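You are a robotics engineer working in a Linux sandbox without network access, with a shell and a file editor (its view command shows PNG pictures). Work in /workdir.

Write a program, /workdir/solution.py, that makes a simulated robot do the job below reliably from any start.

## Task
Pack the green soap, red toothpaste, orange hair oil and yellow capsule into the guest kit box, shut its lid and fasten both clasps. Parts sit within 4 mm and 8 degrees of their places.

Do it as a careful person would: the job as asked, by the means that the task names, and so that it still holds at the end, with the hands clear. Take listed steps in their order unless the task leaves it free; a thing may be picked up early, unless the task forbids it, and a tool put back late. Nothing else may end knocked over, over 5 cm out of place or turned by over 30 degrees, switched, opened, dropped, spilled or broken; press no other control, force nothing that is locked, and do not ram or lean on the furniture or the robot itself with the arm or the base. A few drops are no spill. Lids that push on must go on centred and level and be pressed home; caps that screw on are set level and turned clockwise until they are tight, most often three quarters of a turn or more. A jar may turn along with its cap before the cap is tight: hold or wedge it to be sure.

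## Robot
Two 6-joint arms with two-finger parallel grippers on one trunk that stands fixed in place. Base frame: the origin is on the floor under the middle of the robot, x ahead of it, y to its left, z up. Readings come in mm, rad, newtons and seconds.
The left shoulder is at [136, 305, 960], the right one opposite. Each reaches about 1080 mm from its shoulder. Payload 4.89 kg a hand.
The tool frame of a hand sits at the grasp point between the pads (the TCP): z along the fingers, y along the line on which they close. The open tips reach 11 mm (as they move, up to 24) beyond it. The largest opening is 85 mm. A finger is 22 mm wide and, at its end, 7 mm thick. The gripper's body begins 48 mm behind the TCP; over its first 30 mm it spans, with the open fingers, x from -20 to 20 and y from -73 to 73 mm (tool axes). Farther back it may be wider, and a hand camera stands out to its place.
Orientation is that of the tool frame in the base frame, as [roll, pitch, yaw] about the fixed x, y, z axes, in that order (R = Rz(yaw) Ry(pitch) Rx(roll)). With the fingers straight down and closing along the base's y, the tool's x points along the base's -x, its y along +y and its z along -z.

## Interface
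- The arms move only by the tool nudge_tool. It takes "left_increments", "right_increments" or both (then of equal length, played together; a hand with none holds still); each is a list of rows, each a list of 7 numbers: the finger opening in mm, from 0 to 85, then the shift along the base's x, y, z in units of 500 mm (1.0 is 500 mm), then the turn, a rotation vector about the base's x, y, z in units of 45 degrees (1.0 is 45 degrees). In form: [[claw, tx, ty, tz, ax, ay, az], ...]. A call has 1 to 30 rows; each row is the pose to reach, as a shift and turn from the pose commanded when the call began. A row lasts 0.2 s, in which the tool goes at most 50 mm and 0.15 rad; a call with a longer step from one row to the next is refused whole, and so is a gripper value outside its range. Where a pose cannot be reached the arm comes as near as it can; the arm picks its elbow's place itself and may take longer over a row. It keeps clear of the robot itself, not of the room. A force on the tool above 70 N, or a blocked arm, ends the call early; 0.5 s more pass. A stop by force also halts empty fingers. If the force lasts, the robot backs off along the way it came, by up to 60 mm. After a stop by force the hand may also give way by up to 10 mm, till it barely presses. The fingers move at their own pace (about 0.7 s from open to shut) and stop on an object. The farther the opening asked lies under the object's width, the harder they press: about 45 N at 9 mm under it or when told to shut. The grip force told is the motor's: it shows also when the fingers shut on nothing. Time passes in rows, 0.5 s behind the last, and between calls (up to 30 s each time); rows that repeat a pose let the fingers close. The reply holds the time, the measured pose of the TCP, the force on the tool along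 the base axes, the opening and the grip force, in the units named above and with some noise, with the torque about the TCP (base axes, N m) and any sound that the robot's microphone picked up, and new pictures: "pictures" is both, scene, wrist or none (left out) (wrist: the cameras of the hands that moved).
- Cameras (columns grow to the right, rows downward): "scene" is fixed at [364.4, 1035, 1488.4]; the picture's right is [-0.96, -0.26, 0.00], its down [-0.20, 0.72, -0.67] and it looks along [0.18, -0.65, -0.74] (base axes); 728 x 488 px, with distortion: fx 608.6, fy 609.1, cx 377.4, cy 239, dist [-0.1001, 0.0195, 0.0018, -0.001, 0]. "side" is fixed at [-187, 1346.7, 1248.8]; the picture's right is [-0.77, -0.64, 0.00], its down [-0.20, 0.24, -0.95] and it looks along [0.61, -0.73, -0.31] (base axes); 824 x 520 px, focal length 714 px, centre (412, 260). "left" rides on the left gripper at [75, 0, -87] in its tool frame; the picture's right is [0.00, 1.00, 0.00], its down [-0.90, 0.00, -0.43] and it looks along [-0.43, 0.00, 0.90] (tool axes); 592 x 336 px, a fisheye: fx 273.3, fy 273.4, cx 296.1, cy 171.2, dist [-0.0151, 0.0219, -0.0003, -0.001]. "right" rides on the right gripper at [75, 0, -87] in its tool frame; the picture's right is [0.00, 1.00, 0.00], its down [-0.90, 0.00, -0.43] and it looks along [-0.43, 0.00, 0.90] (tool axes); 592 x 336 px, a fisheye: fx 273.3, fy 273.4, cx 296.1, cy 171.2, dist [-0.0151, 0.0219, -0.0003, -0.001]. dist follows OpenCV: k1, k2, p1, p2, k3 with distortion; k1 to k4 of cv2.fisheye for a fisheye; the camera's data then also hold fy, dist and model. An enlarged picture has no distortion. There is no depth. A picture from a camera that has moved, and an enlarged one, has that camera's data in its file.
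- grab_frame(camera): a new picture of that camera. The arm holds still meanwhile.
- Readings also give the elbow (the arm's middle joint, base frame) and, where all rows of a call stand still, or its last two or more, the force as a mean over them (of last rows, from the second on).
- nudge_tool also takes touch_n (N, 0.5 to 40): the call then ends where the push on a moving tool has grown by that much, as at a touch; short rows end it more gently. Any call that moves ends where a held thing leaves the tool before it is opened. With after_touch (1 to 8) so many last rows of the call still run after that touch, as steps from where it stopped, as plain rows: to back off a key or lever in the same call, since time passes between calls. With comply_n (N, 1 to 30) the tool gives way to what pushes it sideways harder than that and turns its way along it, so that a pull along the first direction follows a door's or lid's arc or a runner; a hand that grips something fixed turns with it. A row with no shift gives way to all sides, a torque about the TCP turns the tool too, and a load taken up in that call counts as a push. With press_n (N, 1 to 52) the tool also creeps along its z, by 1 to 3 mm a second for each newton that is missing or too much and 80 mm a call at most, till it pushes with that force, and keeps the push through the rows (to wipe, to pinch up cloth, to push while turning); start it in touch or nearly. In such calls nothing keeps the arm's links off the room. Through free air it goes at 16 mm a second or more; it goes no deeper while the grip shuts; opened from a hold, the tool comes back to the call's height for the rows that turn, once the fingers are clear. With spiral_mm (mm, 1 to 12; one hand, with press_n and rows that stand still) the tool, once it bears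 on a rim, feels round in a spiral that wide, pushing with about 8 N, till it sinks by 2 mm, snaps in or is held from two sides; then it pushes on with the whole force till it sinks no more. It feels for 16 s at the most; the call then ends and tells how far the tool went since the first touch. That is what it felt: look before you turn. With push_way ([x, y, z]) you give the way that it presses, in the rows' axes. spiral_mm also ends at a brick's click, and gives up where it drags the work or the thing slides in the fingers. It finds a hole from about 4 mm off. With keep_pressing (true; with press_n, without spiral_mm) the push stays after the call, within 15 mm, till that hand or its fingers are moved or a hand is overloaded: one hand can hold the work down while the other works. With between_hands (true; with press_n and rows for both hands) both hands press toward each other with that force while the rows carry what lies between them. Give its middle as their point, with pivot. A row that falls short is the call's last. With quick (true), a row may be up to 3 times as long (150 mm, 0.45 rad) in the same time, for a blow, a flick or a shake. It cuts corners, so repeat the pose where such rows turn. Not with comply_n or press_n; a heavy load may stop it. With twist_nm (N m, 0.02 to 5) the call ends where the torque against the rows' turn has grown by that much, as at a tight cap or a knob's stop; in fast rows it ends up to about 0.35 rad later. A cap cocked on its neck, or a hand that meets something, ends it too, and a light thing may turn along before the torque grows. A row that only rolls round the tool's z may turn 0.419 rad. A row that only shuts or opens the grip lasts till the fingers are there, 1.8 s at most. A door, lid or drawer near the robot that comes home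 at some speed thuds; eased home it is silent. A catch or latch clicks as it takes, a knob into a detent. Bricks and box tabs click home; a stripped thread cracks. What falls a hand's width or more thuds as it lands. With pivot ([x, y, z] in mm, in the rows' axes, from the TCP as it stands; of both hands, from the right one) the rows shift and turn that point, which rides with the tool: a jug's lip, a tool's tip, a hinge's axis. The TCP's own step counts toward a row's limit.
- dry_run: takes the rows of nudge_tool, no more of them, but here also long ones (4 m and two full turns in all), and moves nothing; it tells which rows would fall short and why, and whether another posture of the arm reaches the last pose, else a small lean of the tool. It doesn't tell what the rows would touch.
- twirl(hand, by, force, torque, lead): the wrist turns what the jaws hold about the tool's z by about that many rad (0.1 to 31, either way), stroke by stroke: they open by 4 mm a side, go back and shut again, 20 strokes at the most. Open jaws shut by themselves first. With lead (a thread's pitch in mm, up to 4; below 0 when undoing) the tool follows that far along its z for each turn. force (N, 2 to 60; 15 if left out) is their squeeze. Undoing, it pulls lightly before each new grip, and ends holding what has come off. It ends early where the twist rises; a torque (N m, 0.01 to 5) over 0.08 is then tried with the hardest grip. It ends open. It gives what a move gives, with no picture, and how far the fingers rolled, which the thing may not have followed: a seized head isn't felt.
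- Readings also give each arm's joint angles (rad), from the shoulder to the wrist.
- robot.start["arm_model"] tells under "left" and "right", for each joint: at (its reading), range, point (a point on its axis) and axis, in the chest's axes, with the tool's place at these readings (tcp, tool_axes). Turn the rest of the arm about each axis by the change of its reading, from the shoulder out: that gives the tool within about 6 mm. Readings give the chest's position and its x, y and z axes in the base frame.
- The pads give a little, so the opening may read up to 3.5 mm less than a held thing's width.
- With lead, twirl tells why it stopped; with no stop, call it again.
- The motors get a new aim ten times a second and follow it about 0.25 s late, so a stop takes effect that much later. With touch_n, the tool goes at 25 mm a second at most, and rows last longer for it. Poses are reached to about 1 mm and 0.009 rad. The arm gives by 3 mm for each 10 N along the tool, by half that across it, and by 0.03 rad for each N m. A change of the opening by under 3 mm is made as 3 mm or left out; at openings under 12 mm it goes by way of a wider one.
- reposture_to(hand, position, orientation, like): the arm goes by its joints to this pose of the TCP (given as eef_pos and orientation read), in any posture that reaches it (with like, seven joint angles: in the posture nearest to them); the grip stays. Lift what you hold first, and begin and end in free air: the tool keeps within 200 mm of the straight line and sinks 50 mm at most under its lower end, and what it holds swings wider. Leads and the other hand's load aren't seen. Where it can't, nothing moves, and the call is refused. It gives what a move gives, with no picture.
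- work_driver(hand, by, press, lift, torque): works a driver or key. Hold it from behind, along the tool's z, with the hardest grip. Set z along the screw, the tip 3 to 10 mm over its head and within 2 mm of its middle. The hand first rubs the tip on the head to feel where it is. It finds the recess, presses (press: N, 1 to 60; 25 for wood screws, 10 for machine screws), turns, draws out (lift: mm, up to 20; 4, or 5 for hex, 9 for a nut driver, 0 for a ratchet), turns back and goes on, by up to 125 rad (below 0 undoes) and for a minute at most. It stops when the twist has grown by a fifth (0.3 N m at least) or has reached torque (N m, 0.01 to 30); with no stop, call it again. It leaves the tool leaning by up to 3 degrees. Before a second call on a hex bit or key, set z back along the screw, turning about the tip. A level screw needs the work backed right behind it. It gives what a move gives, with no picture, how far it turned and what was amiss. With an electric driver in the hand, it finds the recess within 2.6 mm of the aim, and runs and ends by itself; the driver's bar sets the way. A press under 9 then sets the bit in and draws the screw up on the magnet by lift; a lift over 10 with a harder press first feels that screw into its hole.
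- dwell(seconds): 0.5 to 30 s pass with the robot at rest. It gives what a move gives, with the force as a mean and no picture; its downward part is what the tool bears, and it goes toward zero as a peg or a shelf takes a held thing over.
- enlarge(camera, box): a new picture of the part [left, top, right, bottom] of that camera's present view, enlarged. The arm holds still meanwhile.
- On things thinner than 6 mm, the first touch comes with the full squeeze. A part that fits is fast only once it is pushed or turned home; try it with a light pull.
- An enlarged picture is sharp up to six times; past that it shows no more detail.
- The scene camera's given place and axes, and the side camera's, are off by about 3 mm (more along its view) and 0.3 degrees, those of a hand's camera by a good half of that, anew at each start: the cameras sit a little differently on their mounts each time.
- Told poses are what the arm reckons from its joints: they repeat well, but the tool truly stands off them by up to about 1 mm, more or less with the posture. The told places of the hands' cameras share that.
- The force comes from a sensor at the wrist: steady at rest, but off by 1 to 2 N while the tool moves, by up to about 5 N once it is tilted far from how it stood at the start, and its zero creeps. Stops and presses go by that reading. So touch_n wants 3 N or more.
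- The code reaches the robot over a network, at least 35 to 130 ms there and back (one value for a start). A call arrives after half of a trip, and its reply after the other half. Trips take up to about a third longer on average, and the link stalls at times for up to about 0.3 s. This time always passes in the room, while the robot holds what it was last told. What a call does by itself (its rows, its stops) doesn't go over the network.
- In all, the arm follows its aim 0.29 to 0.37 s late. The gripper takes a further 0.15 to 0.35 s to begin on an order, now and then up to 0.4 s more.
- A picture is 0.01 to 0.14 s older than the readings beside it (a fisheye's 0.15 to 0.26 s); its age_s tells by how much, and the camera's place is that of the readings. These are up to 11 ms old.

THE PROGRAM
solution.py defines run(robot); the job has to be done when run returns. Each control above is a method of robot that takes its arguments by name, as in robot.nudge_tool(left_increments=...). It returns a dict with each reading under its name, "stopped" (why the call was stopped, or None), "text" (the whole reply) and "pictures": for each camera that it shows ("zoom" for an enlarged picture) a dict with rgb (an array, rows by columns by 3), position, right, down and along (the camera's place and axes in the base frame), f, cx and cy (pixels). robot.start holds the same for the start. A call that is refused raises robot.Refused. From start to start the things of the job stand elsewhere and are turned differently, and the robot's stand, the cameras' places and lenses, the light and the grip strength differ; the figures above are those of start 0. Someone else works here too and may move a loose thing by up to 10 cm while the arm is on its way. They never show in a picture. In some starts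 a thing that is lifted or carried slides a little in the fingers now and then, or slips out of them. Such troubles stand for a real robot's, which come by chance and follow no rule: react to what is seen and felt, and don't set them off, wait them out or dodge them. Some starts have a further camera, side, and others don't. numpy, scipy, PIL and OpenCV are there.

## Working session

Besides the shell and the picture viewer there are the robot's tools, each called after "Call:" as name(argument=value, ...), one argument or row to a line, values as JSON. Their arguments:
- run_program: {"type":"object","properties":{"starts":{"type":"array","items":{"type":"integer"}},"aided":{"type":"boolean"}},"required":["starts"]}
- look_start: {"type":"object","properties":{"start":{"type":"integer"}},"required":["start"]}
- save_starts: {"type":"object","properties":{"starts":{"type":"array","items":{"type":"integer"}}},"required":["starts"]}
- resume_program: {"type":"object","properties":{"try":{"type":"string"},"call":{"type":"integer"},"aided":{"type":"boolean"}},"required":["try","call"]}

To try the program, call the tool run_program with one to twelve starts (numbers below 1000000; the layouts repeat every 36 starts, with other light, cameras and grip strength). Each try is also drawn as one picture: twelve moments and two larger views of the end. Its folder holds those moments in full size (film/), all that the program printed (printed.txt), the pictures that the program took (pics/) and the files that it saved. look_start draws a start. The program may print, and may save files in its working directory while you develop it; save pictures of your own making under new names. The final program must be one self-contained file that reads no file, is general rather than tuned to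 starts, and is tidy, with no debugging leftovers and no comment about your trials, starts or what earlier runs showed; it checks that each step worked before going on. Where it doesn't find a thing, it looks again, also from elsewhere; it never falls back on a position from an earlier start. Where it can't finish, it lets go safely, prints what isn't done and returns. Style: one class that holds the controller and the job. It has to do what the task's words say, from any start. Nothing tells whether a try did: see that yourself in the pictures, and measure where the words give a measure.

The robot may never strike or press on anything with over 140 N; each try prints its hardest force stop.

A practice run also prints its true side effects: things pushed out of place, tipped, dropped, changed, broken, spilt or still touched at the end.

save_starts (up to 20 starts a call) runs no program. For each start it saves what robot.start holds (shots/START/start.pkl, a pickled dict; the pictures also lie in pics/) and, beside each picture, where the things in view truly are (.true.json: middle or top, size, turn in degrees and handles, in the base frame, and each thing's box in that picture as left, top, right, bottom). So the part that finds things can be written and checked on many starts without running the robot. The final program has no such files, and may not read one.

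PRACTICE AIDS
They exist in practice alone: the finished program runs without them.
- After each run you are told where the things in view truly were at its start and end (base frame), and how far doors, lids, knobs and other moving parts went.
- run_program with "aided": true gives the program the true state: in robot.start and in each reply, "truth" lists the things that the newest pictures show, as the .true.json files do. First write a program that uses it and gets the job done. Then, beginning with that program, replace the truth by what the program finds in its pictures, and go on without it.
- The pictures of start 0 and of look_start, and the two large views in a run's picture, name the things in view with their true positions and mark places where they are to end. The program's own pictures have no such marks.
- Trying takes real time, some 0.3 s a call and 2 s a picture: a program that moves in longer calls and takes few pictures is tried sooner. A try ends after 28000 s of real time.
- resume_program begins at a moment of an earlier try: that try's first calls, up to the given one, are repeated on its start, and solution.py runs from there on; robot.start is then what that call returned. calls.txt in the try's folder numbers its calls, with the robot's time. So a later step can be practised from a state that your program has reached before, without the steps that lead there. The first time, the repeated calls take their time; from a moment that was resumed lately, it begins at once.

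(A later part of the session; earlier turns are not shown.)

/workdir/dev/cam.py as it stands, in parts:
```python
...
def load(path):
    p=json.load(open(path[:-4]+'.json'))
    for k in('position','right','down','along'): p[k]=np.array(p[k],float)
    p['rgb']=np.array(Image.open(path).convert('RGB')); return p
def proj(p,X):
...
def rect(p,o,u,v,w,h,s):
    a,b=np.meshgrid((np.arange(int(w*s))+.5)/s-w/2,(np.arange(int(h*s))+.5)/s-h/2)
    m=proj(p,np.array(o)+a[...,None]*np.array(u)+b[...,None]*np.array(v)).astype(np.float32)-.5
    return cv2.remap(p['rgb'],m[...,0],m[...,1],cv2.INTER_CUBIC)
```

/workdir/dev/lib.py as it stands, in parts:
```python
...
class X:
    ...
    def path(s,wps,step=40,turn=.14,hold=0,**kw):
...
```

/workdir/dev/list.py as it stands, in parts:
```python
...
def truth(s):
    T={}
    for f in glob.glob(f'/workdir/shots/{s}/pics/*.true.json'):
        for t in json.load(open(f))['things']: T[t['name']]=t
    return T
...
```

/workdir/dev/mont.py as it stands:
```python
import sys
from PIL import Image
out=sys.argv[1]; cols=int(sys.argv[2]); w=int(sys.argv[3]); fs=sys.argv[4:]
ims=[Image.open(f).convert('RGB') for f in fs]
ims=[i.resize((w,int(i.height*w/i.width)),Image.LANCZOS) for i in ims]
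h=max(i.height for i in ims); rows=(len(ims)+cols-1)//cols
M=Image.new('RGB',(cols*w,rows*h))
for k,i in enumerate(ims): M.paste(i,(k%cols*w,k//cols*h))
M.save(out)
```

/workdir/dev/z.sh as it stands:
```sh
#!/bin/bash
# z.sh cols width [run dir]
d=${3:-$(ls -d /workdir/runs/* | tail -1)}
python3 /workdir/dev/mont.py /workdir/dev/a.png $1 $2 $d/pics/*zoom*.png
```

```bash
cd /workdir; for d in $(ls -d runs/* | tail -2); do echo $d; cat $d/log.txt | sed -E '1,7d;s/   truth: //;s/guest|clasp|yellow|green|red|orange//g;s/ +/ /g;s/ t [0-9.]+//;s/F \[[^]]* ([^] ]+) ?\]/F\1/' | cut -c1-220 |grep -v '^over'; done; dev/z.sh 7 280 runs/012_start38
```

```text
runs/012_start38
box [ 0. -1.5 16. ] 25.0 0; lid 124.4 
grip coffee capsule p [-199.63 -127.21 28.6 ] F0.2 w 40.9 17.8 []
box [ 0. -1.5 16. ] 25.0 0; capsule [32.9 5.2 58. ] 95.0 1; lid 124.4 
down p [33.56 4.7 32.7 ] F0.7 w 40.9 17.7 ['stopped in row 9 (left hand): the force on the tool changed by as much']
box [ 0. -1.5 16. ] 25.0 0; capsule [33.8 4.8 18. ] 95.0 0; lid 124.4 
box [ 0. -1.5 16. ] 25.0 0; capsule [33.8 4.8 17. ] 95.0 0; lid 124.4 
push35 p [20.52 -7.65 31.6 ] F0.1 w 21.6 0.0 []
box [ 0.5 -2.8 16. ] 25.0 0; capsule [39.9 13. 17. ] 95.0 0; lid 124.6 
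push30 p [23.95 -3.84 31.5 ] F0.6 w 21.6 0.0 []
box [ 0.5 -2.8 16. ] 25.0 0; capsule [43.4 15.8 17. ] 94.0 0; lid 124.6 
push28 p [25.36 -2.95 32.5 ] F-0.6 w 21.6 0.3 []
box [ 0.5 -2.8 16. ] 25.0 0; capsule [45.1 17.2 17. ] 95.0 0; lid 124.6 
grip wrapped soap p [187.05 -52.31 25.7 ] F-0.1 w 44.8 21.3 []
box [ 0.9 -1.9 16. ] 25.0 0; soap [-25.2 3.6 53. ] 25.0 0; capsule [45.1 17.2 17. ] 95.0 0; lid 124.6 
down p [-25.24 3.54 29.9 ] F2.6 w 44.8 21.6 []
box [ 0.5 -2.8 16. ] 25.0 0; soap [-25.2 3.6 12. ] 25.0 0; capsule [45.1 17.2 17. ] 95.0 0; lid 124.7 
box [-0.1 0.7 16. ] 24.0 0; soap [-25.3 5.9 12. ] 25.0 0; capsule [45.1 19.4 17. ] 94.0 0; lid 124.8 
grip toothpaste carton p [150.73 68.33 35.5 ] F0.3 w 20.7 9.1 []
box [-0. -1.5 16. ] 24.0 0; carton [ -8.5 -30.5 55. ] -155.0 1; soap [-25.3 3.2 12. ] 25.0 0; capsule [44.8 18. 17. ] 94.0 0; lid 124.8 
down p [ -8.24 -31.33 56.8 ] F-0.2 w 20.7 9.2 []
box [-0. -1.5 16. ] 24.0 0; carton [ -8.5 -30.5 31. ] -156.0 0; soap [-25.3 3.2 12. ] 25.0 0; capsule [44.8 18. 17. ] 94.0 0; lid 124.8 
box [-0. -1.5 16. ] 24.0 0; carton [ -8.5 -30.5 13. ] -156.0 0; soap [-25.3 3.2 12. ] 25.0 0; capsule [44.8 18. 17. ] 94.0 0; lid 124.8 
grip hair oil bottle p [-189.92 -25.09 28.4 ] F0.2 w 27.2 16.4 []
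box [-0. -1.5 16. ] 24.0 0; carton [ -8.5 -30.5 13. ] -156.0 0; soap [-25.3 3.2 12. ] 25.0 0; capsule [44.8 18. 17. ] 94.0 0; bottle [-17.4 -3.6 53. ] 24.0 1; lid 124.8 
down p [-17.24 -4.33 48.5 ] F2. w 27.2 16.8 []
box [-0. -1.5 16. ] 24.0 0; carton [ -8.5 -30.5 13. ] -156.0 0; soap [-25.3 3.2 12. ] 25.0 0; capsule [44.8 18. 17. ] 94.0 0; bottle [-17.4 -3.6 28. ] 24.0 0; lid 124.8 
box [-0. -1.5 16. ] 24.0 0; carton [ -8.5 -30.5 13. ] -156.0 0; soap [-25.3 3.2 12. ] 25.0 0; capsule [44.8 18. 17. ] 94.0 0; bottle [-17.4 -3.6 28. ] 24.0 0; lid 124.8 
grip p [-42.58 119.48 138.3 ] F-0.4 w 12.9 25.4 []
swung p [-41.79 -9.06 148.5 ] F3. w 12.9 25.2 []
box [ 0.1 -3.7 16. ] 24.0 0; carton [ -7.5 -33.2 13. ] -156.0 0; soap [-25.2 1. 12. ] 25.0 0; capsule [44.9 15.7 17. ] 94.0 0; bottle [-15.9 -5.3 28. ] 24.0 0; lid 67.0 ; right 39.5 ; left 90.2 
box [ 0.5 -2.8 16. ] 24.0 0; carton [ -8. -31.9 13. ] -156.0 0; soap [-24.8 1.9 12. ] 25.0 0; capsule [45.3 16.6 17. ] 94.0 0; bottle [-16.9 -4.9 28. ] 24.0 0; lid 66.7 ; right 39.5 ; left 90.3 
grip p [ 41.77 -2.58 144.5 ] F0.1 w 12.9 17.3 []
swung p [ 42.37 -65.9 58.5 ] F0.4 w 12.9 17.1 []
box [-0.1 0.7 16. ] 25.0 0; carton [ -8.6 -28.3 13. ] -156.0 0; soap [-25.4 5.4 12. ] 25.0 0; capsule [44.7 20.2 17. ] 94.0 0; bottle [-17.5 -1.4 28. ] 24.0 0; lid 1.1 ; right 95.0 ; left 90.3 
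box [-0.1 0.7 16. ] 25.0 0; carton [ -8.6 -28.3 13. ] -156.0 0; soap [-25.4 5.4 12. ] 25.0 0; capsule [44.7 20.2 17. ] 94.0 0; bottle [-17.5 -1.4 28. ] 24.0 0; lid -0.0 ; right 95.0 ; left 90.3 
down p [ 41.91 -33.73 49.7 ] F0.3 w 68.9 0.0 []
touch p [ 41.39 -34.59 44.1 ] F1.2 w 69.2 0.2 ['stopped in row 10 (left hand): the force on the tool changed by as muc']
z 40.252606270281746
press p [ 42.07 -34.8 42.4 ] F11.8 w 70.0 5.6 []
pinch p [ 43.23 -31.59 45.1 ] F-1. w 63.6 0.1 ['heard: click', 'stopped in row 6 (left hand): the held thing left the tool; the comman']
box [ 0.9 -1.9 16. ] 25.0 0; carton [ -7.2 -31.2 13. ] -156.0 0; soap [-23.4 2.8 12. ] 25.0 0; capsule [46. 16.8 17. ] 94.0 0; bottle [-15.6 -4.2 28. ] 24.0 0; lid -0.0 ; right -0.0 ; left 90.3 
down p [-41.99 -34.77 50. ] F0.8 w 70.3 0.1 []
touch p [-42.46 -34.11 43.8 ] F4.8 w 68.9 2.4 ['stopped in row 11 (left hand): the force on the tool changed by as muc']
z 39.95260627028168
press p [-41.74 -34.45 42.5 ] F15.7 w 70.0 8.4 []
pinch p [-41.52 -32.34 45. ] F10.5 w 64.1 6.2 ['heard: click', 'stopped in row 6 (left hand): the held thing left the tool; the comman']
box [ 0.5 -2.8 16. ] 24.0 0; carton [ -8.6 -31.7 13. ] -156.0 0; soap [-24.7 2.3 12. ] 25.0 0; capsule [45.6 15.9 17. ] 94.0 0; bottle [-16.9 -4.6 28. ] 24.0 0; lid -0.0 ; right -0.0 ; left -0.0 
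runs/012_start4
box [-1.3 -2. 16. ] 26.0 0; lid 124.5 
grip coffee capsule p [ 114.6 -108.02 28.3 ] F3.7 w 40.9 18.7 []
box [-0. -1.5 16. ] 26.0 0; capsule [30.8 4.6 57. ] 136.0 0; lid 124.5 
down p [33.21 5.45 32.4 ] F0.7 w 40.9 18.8 []
box [-0. -1.5 16. ] 26.0 0; capsule [32.1 5.1 18. ] 136.0 0; lid 124.5 
box [-0. -1.5 16. ] 26.0 0; capsule [32.1 5.1 17. ] 136.0 0; lid 124.5 
push35 p [19.87 -7.74 32.3 ] F0.2 w 22.4 0.0 []
box [ 0.5 -2.8 16. ] 26.0 0; capsule [38.8 11.9 17. ] 135.0 0; lid 126.7 
push30 p [23.82 -3.77 32.5 ] F0.3 w 22.4 0.1 []
box [ 0.5 -2.8 16. ] 26.0 0; capsule [43.2 16.4 17. ] 134.0 0; lid 126.7 
push28 p [25.91 -3.12 31.2 ] F1. w 22.4 0.0 []
box [ 0.5 -2.8 16. ] 26.0 0; capsule [45.4 16.4 17. ] 133.0 0; lid 126.7 
grip wrapped soap p [231.69 -26.5 25.2 ] F0.4 w 44.8 18.2 []
box [ 0.5 -2.8 16. ] 26.0 0; soap [-25.1 4.1 54. ] -154.0 0; capsule [45.4 16.4 17. ] 133.0 0; lid 126.7 
down p [-24.74 3.44 29.3 ] F0.6 w 44.8 18.2 []
box [ 0.5 -2.8 16. ] 26.0 0; soap [-24.2 3.6 12. ] -154.0 0; capsule [45.4 16.4 17. ] 133.0 0; lid 126.7 
box [-0.5 -0.2 16. ] 25.0 0; soap [-24.7 5. 12. ] -155.0 0; capsule [45.4 18.6 17. ] 132.0 0; lid 126.9 
grip toothpaste carton p [370.26 83.37 36.5 ] F3.7 w 20.7 6.0 []
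box [-0. -1.5 16. ] 25.0 0; carton [ -8.6 -31.7 54. ] 25.0 0; soap [-24.3 3.2 12. ] -155.0 0; capsule [45.5 18.1 17. ] 132.0 0; lid 126.9 
down p [ -7.57 -32.4 57. ] F-0.1 w 20.7 6.0 []
box [-0. -1.5 16. ] 25.0 0; carton [ -7.7 -32.1 30. ] 25.0 0; soap [-24.3 3.2 12. ] -155.0 0; capsule [45.5 18.1 17. ] 132.0 0; lid 126.9 
box [-0. -1.5 16. ] 25.0 0; carton [ -8.6 -31.7 13. ] 25.0 0; soap [-24.3 3.2 12. ] -155.0 0; capsule [45.5 18.1 17. ] 132.0 0; lid 126.9 
grip hair oil bottle p [164.11 142.21 28.3 ] F0.9 w 27.6 18.2 []
bottle [-17.8 -4.2 54. ] 25.0 0; lid 126.9 
down p [-17.43 -3.63 48.2 ] F-0.4 w 27.2 18.1 []
bottle [-18.3 -2.9 28. ] 25.0 0; lid 126.9 
bottle [-19.2 -2.5 8. ] 29.0 0; lid 126.9 
grip p [-143.81 137.94 184.2 ] F-0.6 w 7.2 0.0 []
swung p [-143.81 137.94 184.2 ] F-1. w 7.2 0.0 []
refused 977 is not a number from 0 to 824

refused 977 is not a number from 0 to 824

grip p [-143.81 137.94 184.2 ] F-0.9 w 11.2 0.2 []
swung p [-143.81 137.94 184.2 ] F-0.8 w 11.2 0.1 []
refused 977 is not a number from 0 to 824

refused 977 is not a number from 0 to 824

down p [-143.81 137.94 184.2 ] F-0.7 w 69.2 0.1 []
touch p [-142.6 138.01 184.4 ] F-1.2 w 69.2 0.0 []
z 180.5526062702817
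press p [-142.6 138.01 184.4 ] F-1.6 w 69.2 0.0 []
pinch p [-143.21 140.15 184.5 ] F-0.6 w 63.3 0.1 []
refused 977 is not a number from 0 to 824

down p [-143.21 140.15 184.6 ] F-0.2 w 70.5 0.0 []
touch p [-143.21 140.15 184.6 ] F-0.3 w 70.5 0.1 []
z 180.75260627028175
press p [-143.21 140.15 184.6 ] F-0.5 w 70.5 0.0 []
pinch p [-142.58 141.45 183.9 ] F-0.2 w 63.3 0.0 []
refused 977 is not a number from 0 to 824
```

View /workdir/dev/a.png

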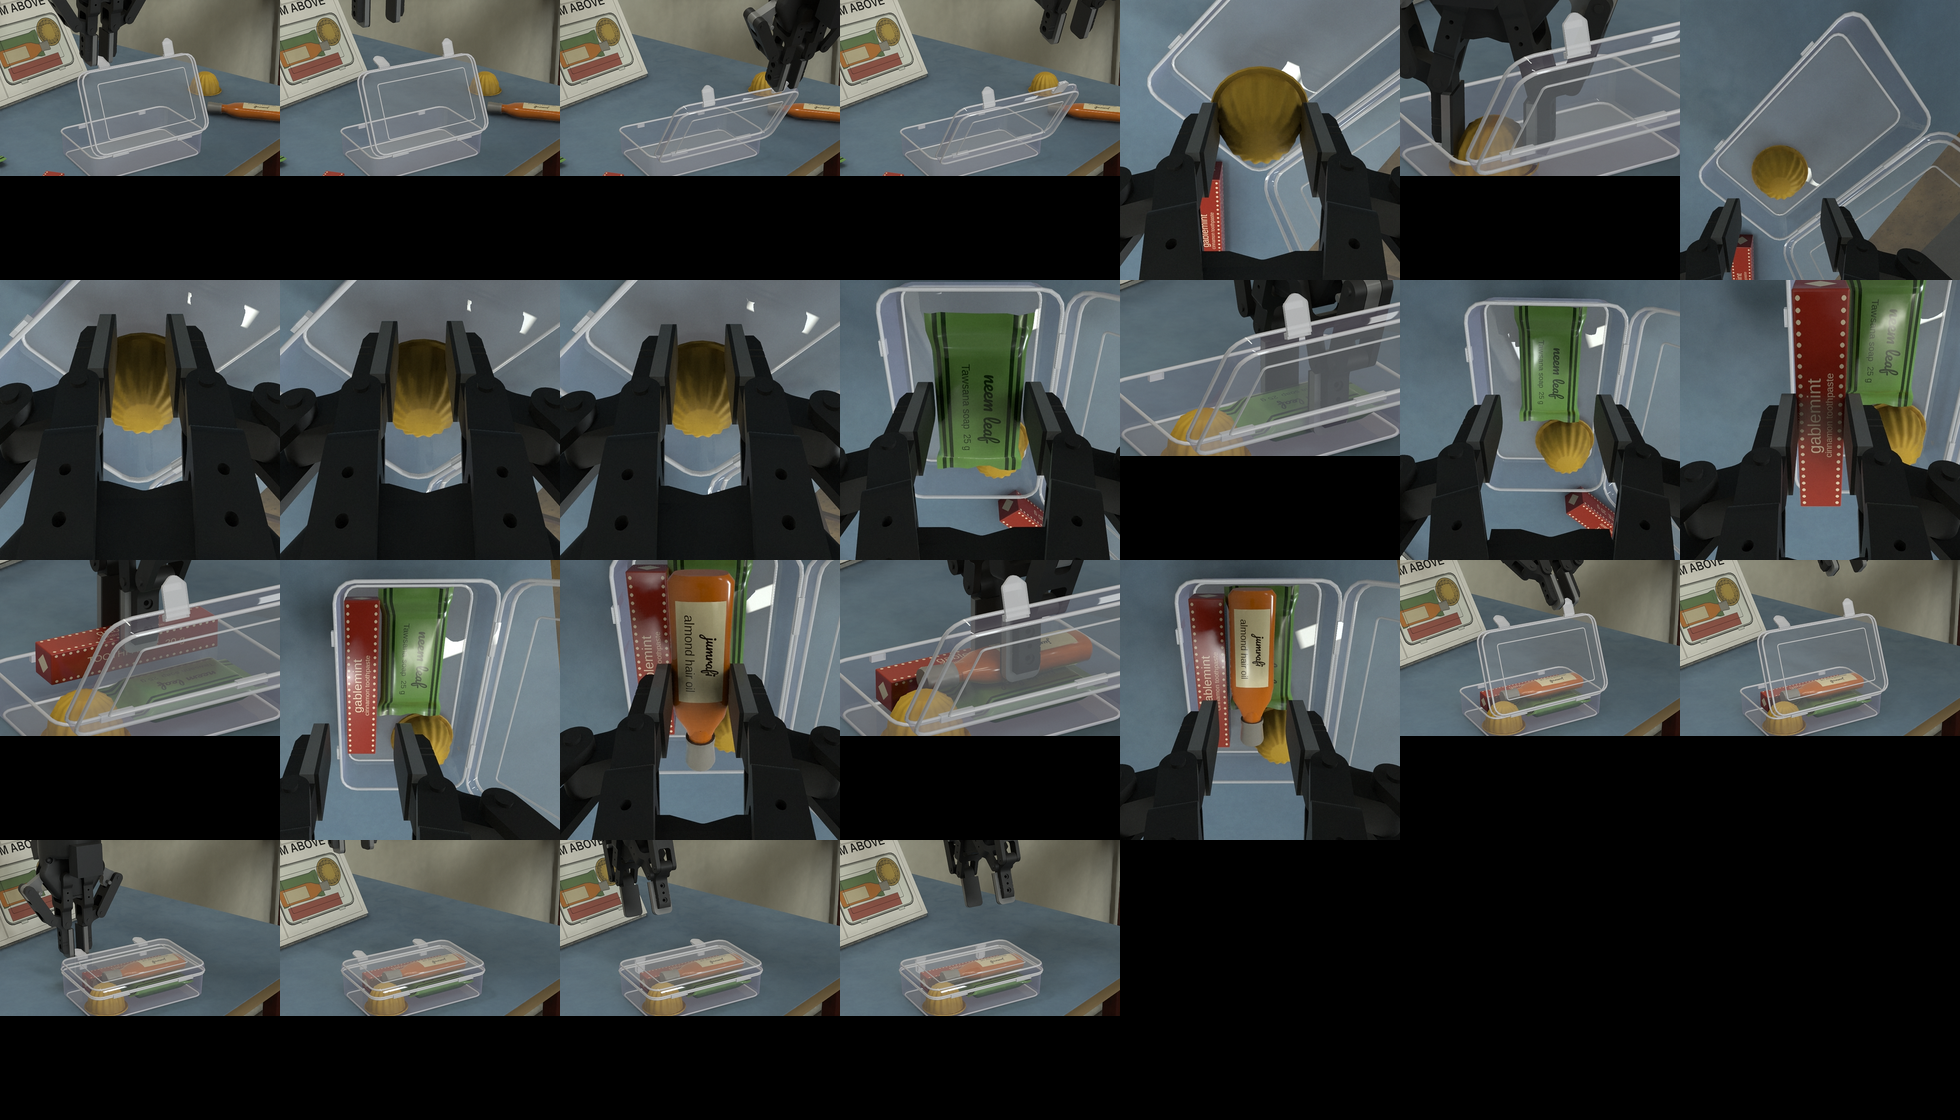

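```bash
cd /workdir
cat > dev/col.py <<'E'
import sys; sys.path.insert(0,'dev')
from cam import *; from list import truth
np.set_printoptions(precision=2,suppress=True,linewidth=200)
S={}
for s in range(36):
    T=truth(s)
    for cam in('scene','side','left','right'):
        p=load(f'shots/{s}/pics/000_{cam}.png'); hsv=cv2.cvtColor(cv2.GaussianBlur(p['rgb'],(0,0),.7).astype(np.float32)/255,cv2.COLOR_RGB2HSV); hsv[...,0]=(hsv[...,0]+60)%360-60
        vis=[t['name'] for t in json.load(open(f'shots/{s}/pics/000_{cam}.true.json'))['things']]
        for n,t in T.items():
            if 'size' not in t or n=='leaflet' or n not in vis: continue
            a=np.radians(t['yaw']);u=np.array([np.cos(a),np.sin(a),0])
            P=np.array(t['centre'])+u*{'red':38,'ora':14,'yel':0,'gre':-30,'gue':110}[n[:3]]+[0,0,4]
            x,y=proj(p,P).astype(int)
            if 2<x<hsv.shape[1]-2 and 2<y<hsv.shape[0]-2: S.setdefault((n[:3],cam[0]=='s'),[]).append(hsv[y,x])
for k,v in sorted(S.items()): print(k,len(v),*np.percentile(v,[3,15,50,85,97],axis=0).T)
p=load('runs/004_start0/pics/001_zoom.png'); a=np.radians(-91);u=np.array([np.cos(a),np.sin(a),0]);v=np.array([-u[1],u[0],0]);up=v*.5+[0,0,.866]
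foot=np.array([827,528,740])-v*96.5
A=np.hstack([rect(q,foot+up*150,u,-up,460,340,2) for q in (p,load('shots/0/pics/000_scene.png'))]); Image.fromarray(A).save('dev/a.png')
E
python3 dev/col.py
```

```text
('gre', False) 71 [ 38.71  60.    89.32  95.06 152.4 ] [0.05 0.1  0.44 0.49 0.52] [0.13 0.21 0.61 0.77 0.87]
('gre', True) 72 [ 80.5   85.48  90.    94.38 100.7 ] [0.33 0.39 0.47 0.5  0.53] [0.42 0.48 0.55 0.62 0.72]
('gue', False) 71 [ 35.43  75.   198.18 203.04 205.35] [0.06 0.1  0.17 0.23 0.26] [0.37 0.51 0.62 0.75 0.95]
('gue', True) 72 [ 24.21  44.25 197.65 202.59 209.65] [0.02 0.06 0.16 0.22 0.28] [0.35 0.41 0.5  0.66 0.83]
('ora', False) 68 [23.08 24.89 26.52 28.92 33.4 ] [0.28 0.53 0.72 0.82 0.86] [0.54 0.73 0.85 0.93 1.  ]
('ora', True) 72 [22.54 24.05 25.93 27.87 31.76] [0.35 0.51 0.76 0.84 0.87] [0.48 0.6  0.68 0.81 0.9 ]
('red', False) 72 [ 6.87  7.22  8.45 39.65 60.  ] [0.05 0.21 0.64 0.74 0.78] [0.15 0.24 0.73 0.85 0.95]
('red', True) 72 [ 4.01  6.88  8.14 10.22 12.1 ] [0.47 0.57 0.66 0.74 0.78] [0.37 0.47 0.58 0.69 0.84]
('yel', False) 71 [40.28 41.74 43.15 46.92 51.41] [0.57 0.66 0.7  0.72 0.73] [0.63 0.7  0.84 0.96 1.  ]
('yel', True) 72 [39.5  40.93 42.33 43.91 46.85] [0.67 0.68 0.72 0.75 0.77] [0.54 0.62 0.69 0.8  0.93]
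```

View /workdir/dev/a.png

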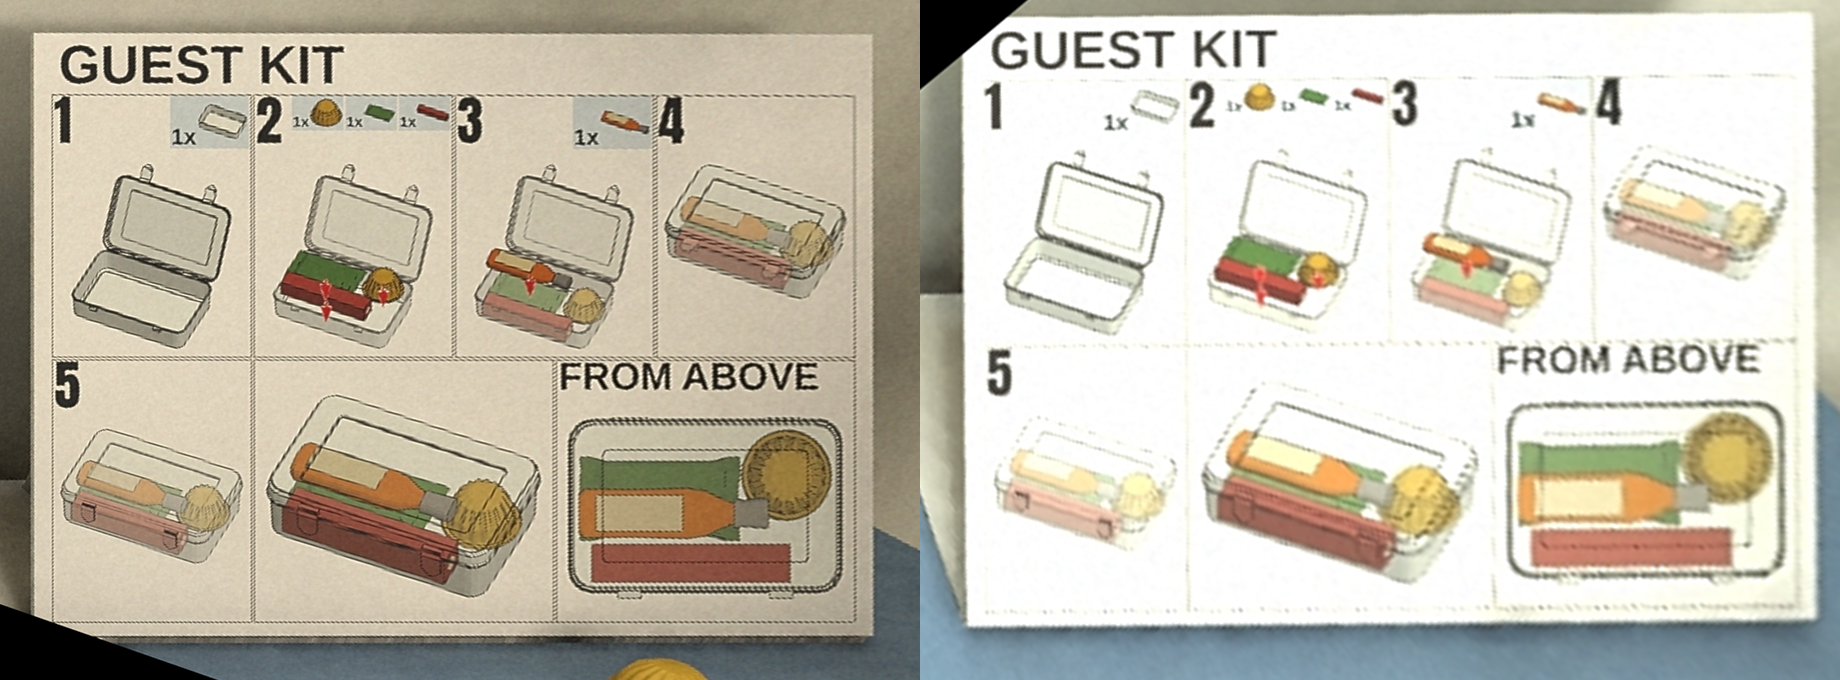

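```bash
cd /workdir && ls && cat dev/lib.py && cat dev/e6.py
```

```text
__pycache__
dev
pics
runs
shots
solution.py
start0
import numpy as np, cv2
from scipy.spatial.transform import Rotation as Rot
np.set_printoptions(precision=2,suppress=True,linewidth=200)
DOWN=np.diag([-1.,1,-1])
def rv(v): return Rot.from_rotvec(v).as_matrix()
def rz(d): return rv([0,0,np.radians(d)])
def rx(d): return rv([np.radians(d),0,0])
def ry(d): return rv([0,np.radians(d),0])
def proj(p,X):
    X=np.asarray(X,float); d=X-p['position']
    x,y,z=d@p['right'],d@p['down'],d@p['along']
    m=p.get('model'); fy=p.get('fy',p['f'])
    if m=='fisheye':
        r=np.hypot(x,y)+1e-9; t=np.arctan2(r,z); k=p['dist']
        td=t*(1+k[0]*t**2+k[1]*t**4+k[2]*t**6+k[3]*t**8); a,b=td*x/r,td*y/r
    else:
        a,b=x/z,y/z
        if m=='radial':
            k1,k2,p1,p2,k3=p['dist']; r2=a*a+b*b; s=1+k1*r2+k2*r2**2+k3*r2**3
            a,b=a*s+2*p1*a*b+p2*(r2+2*a*a), b*s+p1*(r2+2*b*b)+2*p2*a*b
    return np.stack([p['f']*a+p['cx'],fy*b+p['cy']],-1)
class X:
    def __init__(s,robot,hand):
        s.r=robot; s.last=robot.start; s.h=hand; s.grip=85; s.T={}; s.cams=dict(robot.start.get('pictures') or {}); s.take(robot.start)
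    def take(s,r):
        for t in r.get('truth') or []: s.T[t['name']]=t
        if s.h+'_eef_pos' in r: s.last=r
        return r
    def setbox(s,c=None,yaw=None):
        b=s.T.get('guest kit box'); s.B=rz(b['yaw'] if yaw is None else yaw); s.O=np.array([*(c or b['centre'])[:2],740.])+s.B@[0,1.5,0]
    def pose(s): return np.array(s.last[s.h+'_eef_pos']),Rot.from_euler('xyz',s.last[s.h+'_orientation']).as_matrix()
    def path(s,wps,step=40,turn=.14,hold=0,**kw):
        p0,R0=s.pose(); rows=[]; p,R=p0,R0
        for q,Q,g in wps:
            q=np.array(q,float); w=Rot.from_matrix(Q@R.T).as_rotvec()
            if g is not None: s.grip=g
            n=max(1,int(np.ceil(max(np.linalg.norm(q-p)/step,np.linalg.norm(w)/turn))))
            rows+=[(p+(q-p)*i/n,rv(w*i/n)@R,s.grip) for i in range(1,n+1)]; p,R=q,Q
        rows+=rows[-1:]*hold
        for i in range(0,len(rows),30):
            ch=rows[i:i+30]
            r=s.take(s.r.nudge_tool(**{s.h+'_increments':[[float(g),*map(float,(q-p0)/500),*map(float,Rot.from_matrix(Q@R0.T).as_rotvec()/(np.pi/4))] for q,Q,g in ch]},**kw))
            p0,R0=ch[-1][:2]
            if r['stopped']: break
        return r
    def bp(s,wps,tag='',**kw):
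        r=s.path([(s.O+s.B@np.array(q,float),s.B@Q,g) for q,Q,g in wps],**kw); tag and s.say(tag); return r
    def say(s,tag=''):
        r=s.last;p,R=s.pose()
        extra=[l for l in r['text'].split('\n') if not l.startswith(('left','right','chest','time','pictures'))]
        print(tag,'t',r['time'],'p',s.B.T@(p-s.O),'F',s.B.T@r[s.h+'_ft_force'],'w',r[s.h+'_width'],r[s.h+'_finger_force'],[e[:70] for e in extra])
    def zoom(s,cam,q,mm):
        if cam in('left','right') or cam not in s.cams: s.cams[cam]=s.take(s.r.grab_frame(camera=cam))['pictures'][cam]
        p=s.cams[cam]; P=s.O+s.B@np.array(q,float); u,v=proj(p,P); k=p['f']*mm/np.linalg.norm(P-p['position']); H,W=p['rgb'].shape[:2]
        try: return s.take(s.r.enlarge(camera=cam,box=[int(max(0,u-k*1.4)),int(max(0,v-k)),int(min(W,u+k*1.4)),int(min(H,v+k))]))
        except s.r.Refused as e: print('refused',e)
    def tr(s):
        print('   truth:','; '.join(f"{n.split()[0]+n.split()[-1]} {(s.B.T@(np.array(t['centre'])-s.O)).round(1) if 'size' in t else ''} {t.get('now',t.get('yaw'))} {t.get('tilt','')}" for n,t in s.T.items() if n!='leaflet' and np.linalg.norm(np.array(t['centre'])-s.O)<140))
def ext(w): return np.sqrt(57.5**2-(w/2-5.5)**2)-33
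H=np.array([0,47.5,32.])
def lid(p,a): return H+rx(-a)@(np.array(p,float)-H)
import sys
def run(robot):
    sys.stdout=open('log.txt','w',buffering=1)
    y=X(robot,'right'); p,Q=y.pose(); y.path([((*p[:2],1120),Q,None),((440,-420,1120),Q,None)])
    x=X(robot,'left'); x.setbox()
    def look(): x.zoom('side',(0,20,90),100); x.tr()
    def swing(cx,a0,a1,c0,t0,t1,lift=0,g=11):
        P=np.array([cx,-48,37.]); e=np.radians(c0-90+a0); d=np.array([0,-np.cos(e),np.sin(e)])
        Q0=rx(-t0)@rz(90)@DOWN
        off=(d*16+Q0[:,2]*4 if e<.6 else d*9)-Q0[:,2]*24.5
        def at(f):
            T=rx(-(t1-t0)*f); return lid(P,a0+(a1-a0)*f)+T@off+[0,0,lift*min(1,f*6,(1-f)*6-.3)],T@Q0
        p,Q=at(0)
        x.bp([((*p[:2],190),Q,30)],hold=2); x.bp([(p,Q,30)],step=20)
        x.bp([(p,Q,g)],'grip',hold=4)
        x.bp([(*at(f),None) for f in np.linspace(0,1,20)],'swung'); look()
        p,Q=at(1)
        if 0:
            x.bp([(p+[0,0,60],Q,None)],step=3); look(); x.bp([(p,Q,None)],step=3)
        x.bp([(p,Q,30)],hold=4); x.bp([((*p[:2],190),Q,30)]); look(); x.setbox()
    swing(42,0,65,95,-5,5); swing(-42,65,124,95,-40,19,2,7)
    def item(n,h,wo,wg,place,zt,wr):
        t=x.T[n]; c=x.B.T@(np.array(t['centre'])-x.O); yaw=t['yaw']-np.degrees(np.arctan2(x.B[1,0],x.B[0,0]))
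        if 'capsule' in n: yaw=0
        if 'bottle' not in n: yaw=(yaw+90)%180-90
        Q=rz(yaw)@DOWN; z=h+ext(wg); D=rz(place[2])@DOWN
        x.bp([((*c[:2],170),Q,wo)]); x.bp([((*c[:2],z),Q,wo)],step=25); x.bp([((*c[:2],z),Q,wg)],'grip '+n,hold=5)
        x.bp([((*c[:2],z+45),Q,None),((place[0],-30,z+45),D,None),((*place[:2],z+45),D,None)],'over',step=20); x.zoom('left',(*place[:2],55),40); x.tr()
        x.bp([((*place[:2],z+zt),D,None)],'down',step=5,touch_n=4); x.zoom('side',(0,0,40),50); x.tr()
        p,Q=x.pose(); x.path([(p,Q,wr)],hold=4); x.path([(p+[0,0,50],Q,None)],step=10); x.zoom('left',(0,0,20),60); x.tr(); x.setbox()
    def up(): p,Q=x.pose(); x.path([((*p[:2],910),Q,None)])
    item('yellow coffee capsule',5,68,38,(33,5,45),3.5,50)
    R=rz(45)@DOWN; d=np.array([.7071,.7071,0]); c=np.array([45,17,24+8.])
    x.bp([(c-d*55+[0,0,50],R,22)],hold=3); x.bp([(c-d*55,R,None)],step=15)
    for k in (35,30,28): x.bp([(c-d*k,R,None)],f'push{k}',step=3); x.zoom('left',(45,17,20),40); x.tr()
    x.bp([(c-d*33,R,None)]); up()
    item('green wrapped soap',3,65,40,(-25,4,0),3.5,49); up()
    item('red toothpaste carton',12,45,18,(-8,-31.4,0),20.5,30); up()
    item('orange hair oil bottle',4.5,50,24,(-17.5,-4,0),19.5,33); up()
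    swing(-42,124,65,95,20,-42,1,7); swing(42,65,0,40,5,-5)
    R=rx(20)@DOWN
    for cx,N in ((42,25),(-42,25)):
        def A(y,z,w): return (np.array([cx,y,z])-R@[0,w/2,ext(w)],R,w)
        x.bp([A(4,110,69)],hold=2); x.bp([A(4,70,69)]); x.bp([A(4,46,69)],'down',step=3)
        x.bp([A(4,36,69)],'touch',step=1,touch_n=4)
        p,_=x.pose(); z=p[2]-740+(R@[0,69/2,ext(69)])[2]; print('z',z)
        x.bp([A(4,z-.3*N,69)],'press',step=1,hold=2)
        d=x.B@(A(4,0,63)[0]-A(4,0,69)[0]); p,Q=x.pose(); d[2]=0
        x.path([(p+d,Q,63)],step=1,hold=3); x.say('pinch')
        x.bp([A(4,z+3,70)],hold=2); x.bp([A(4,110,70)]); look(); x.setbox()
```

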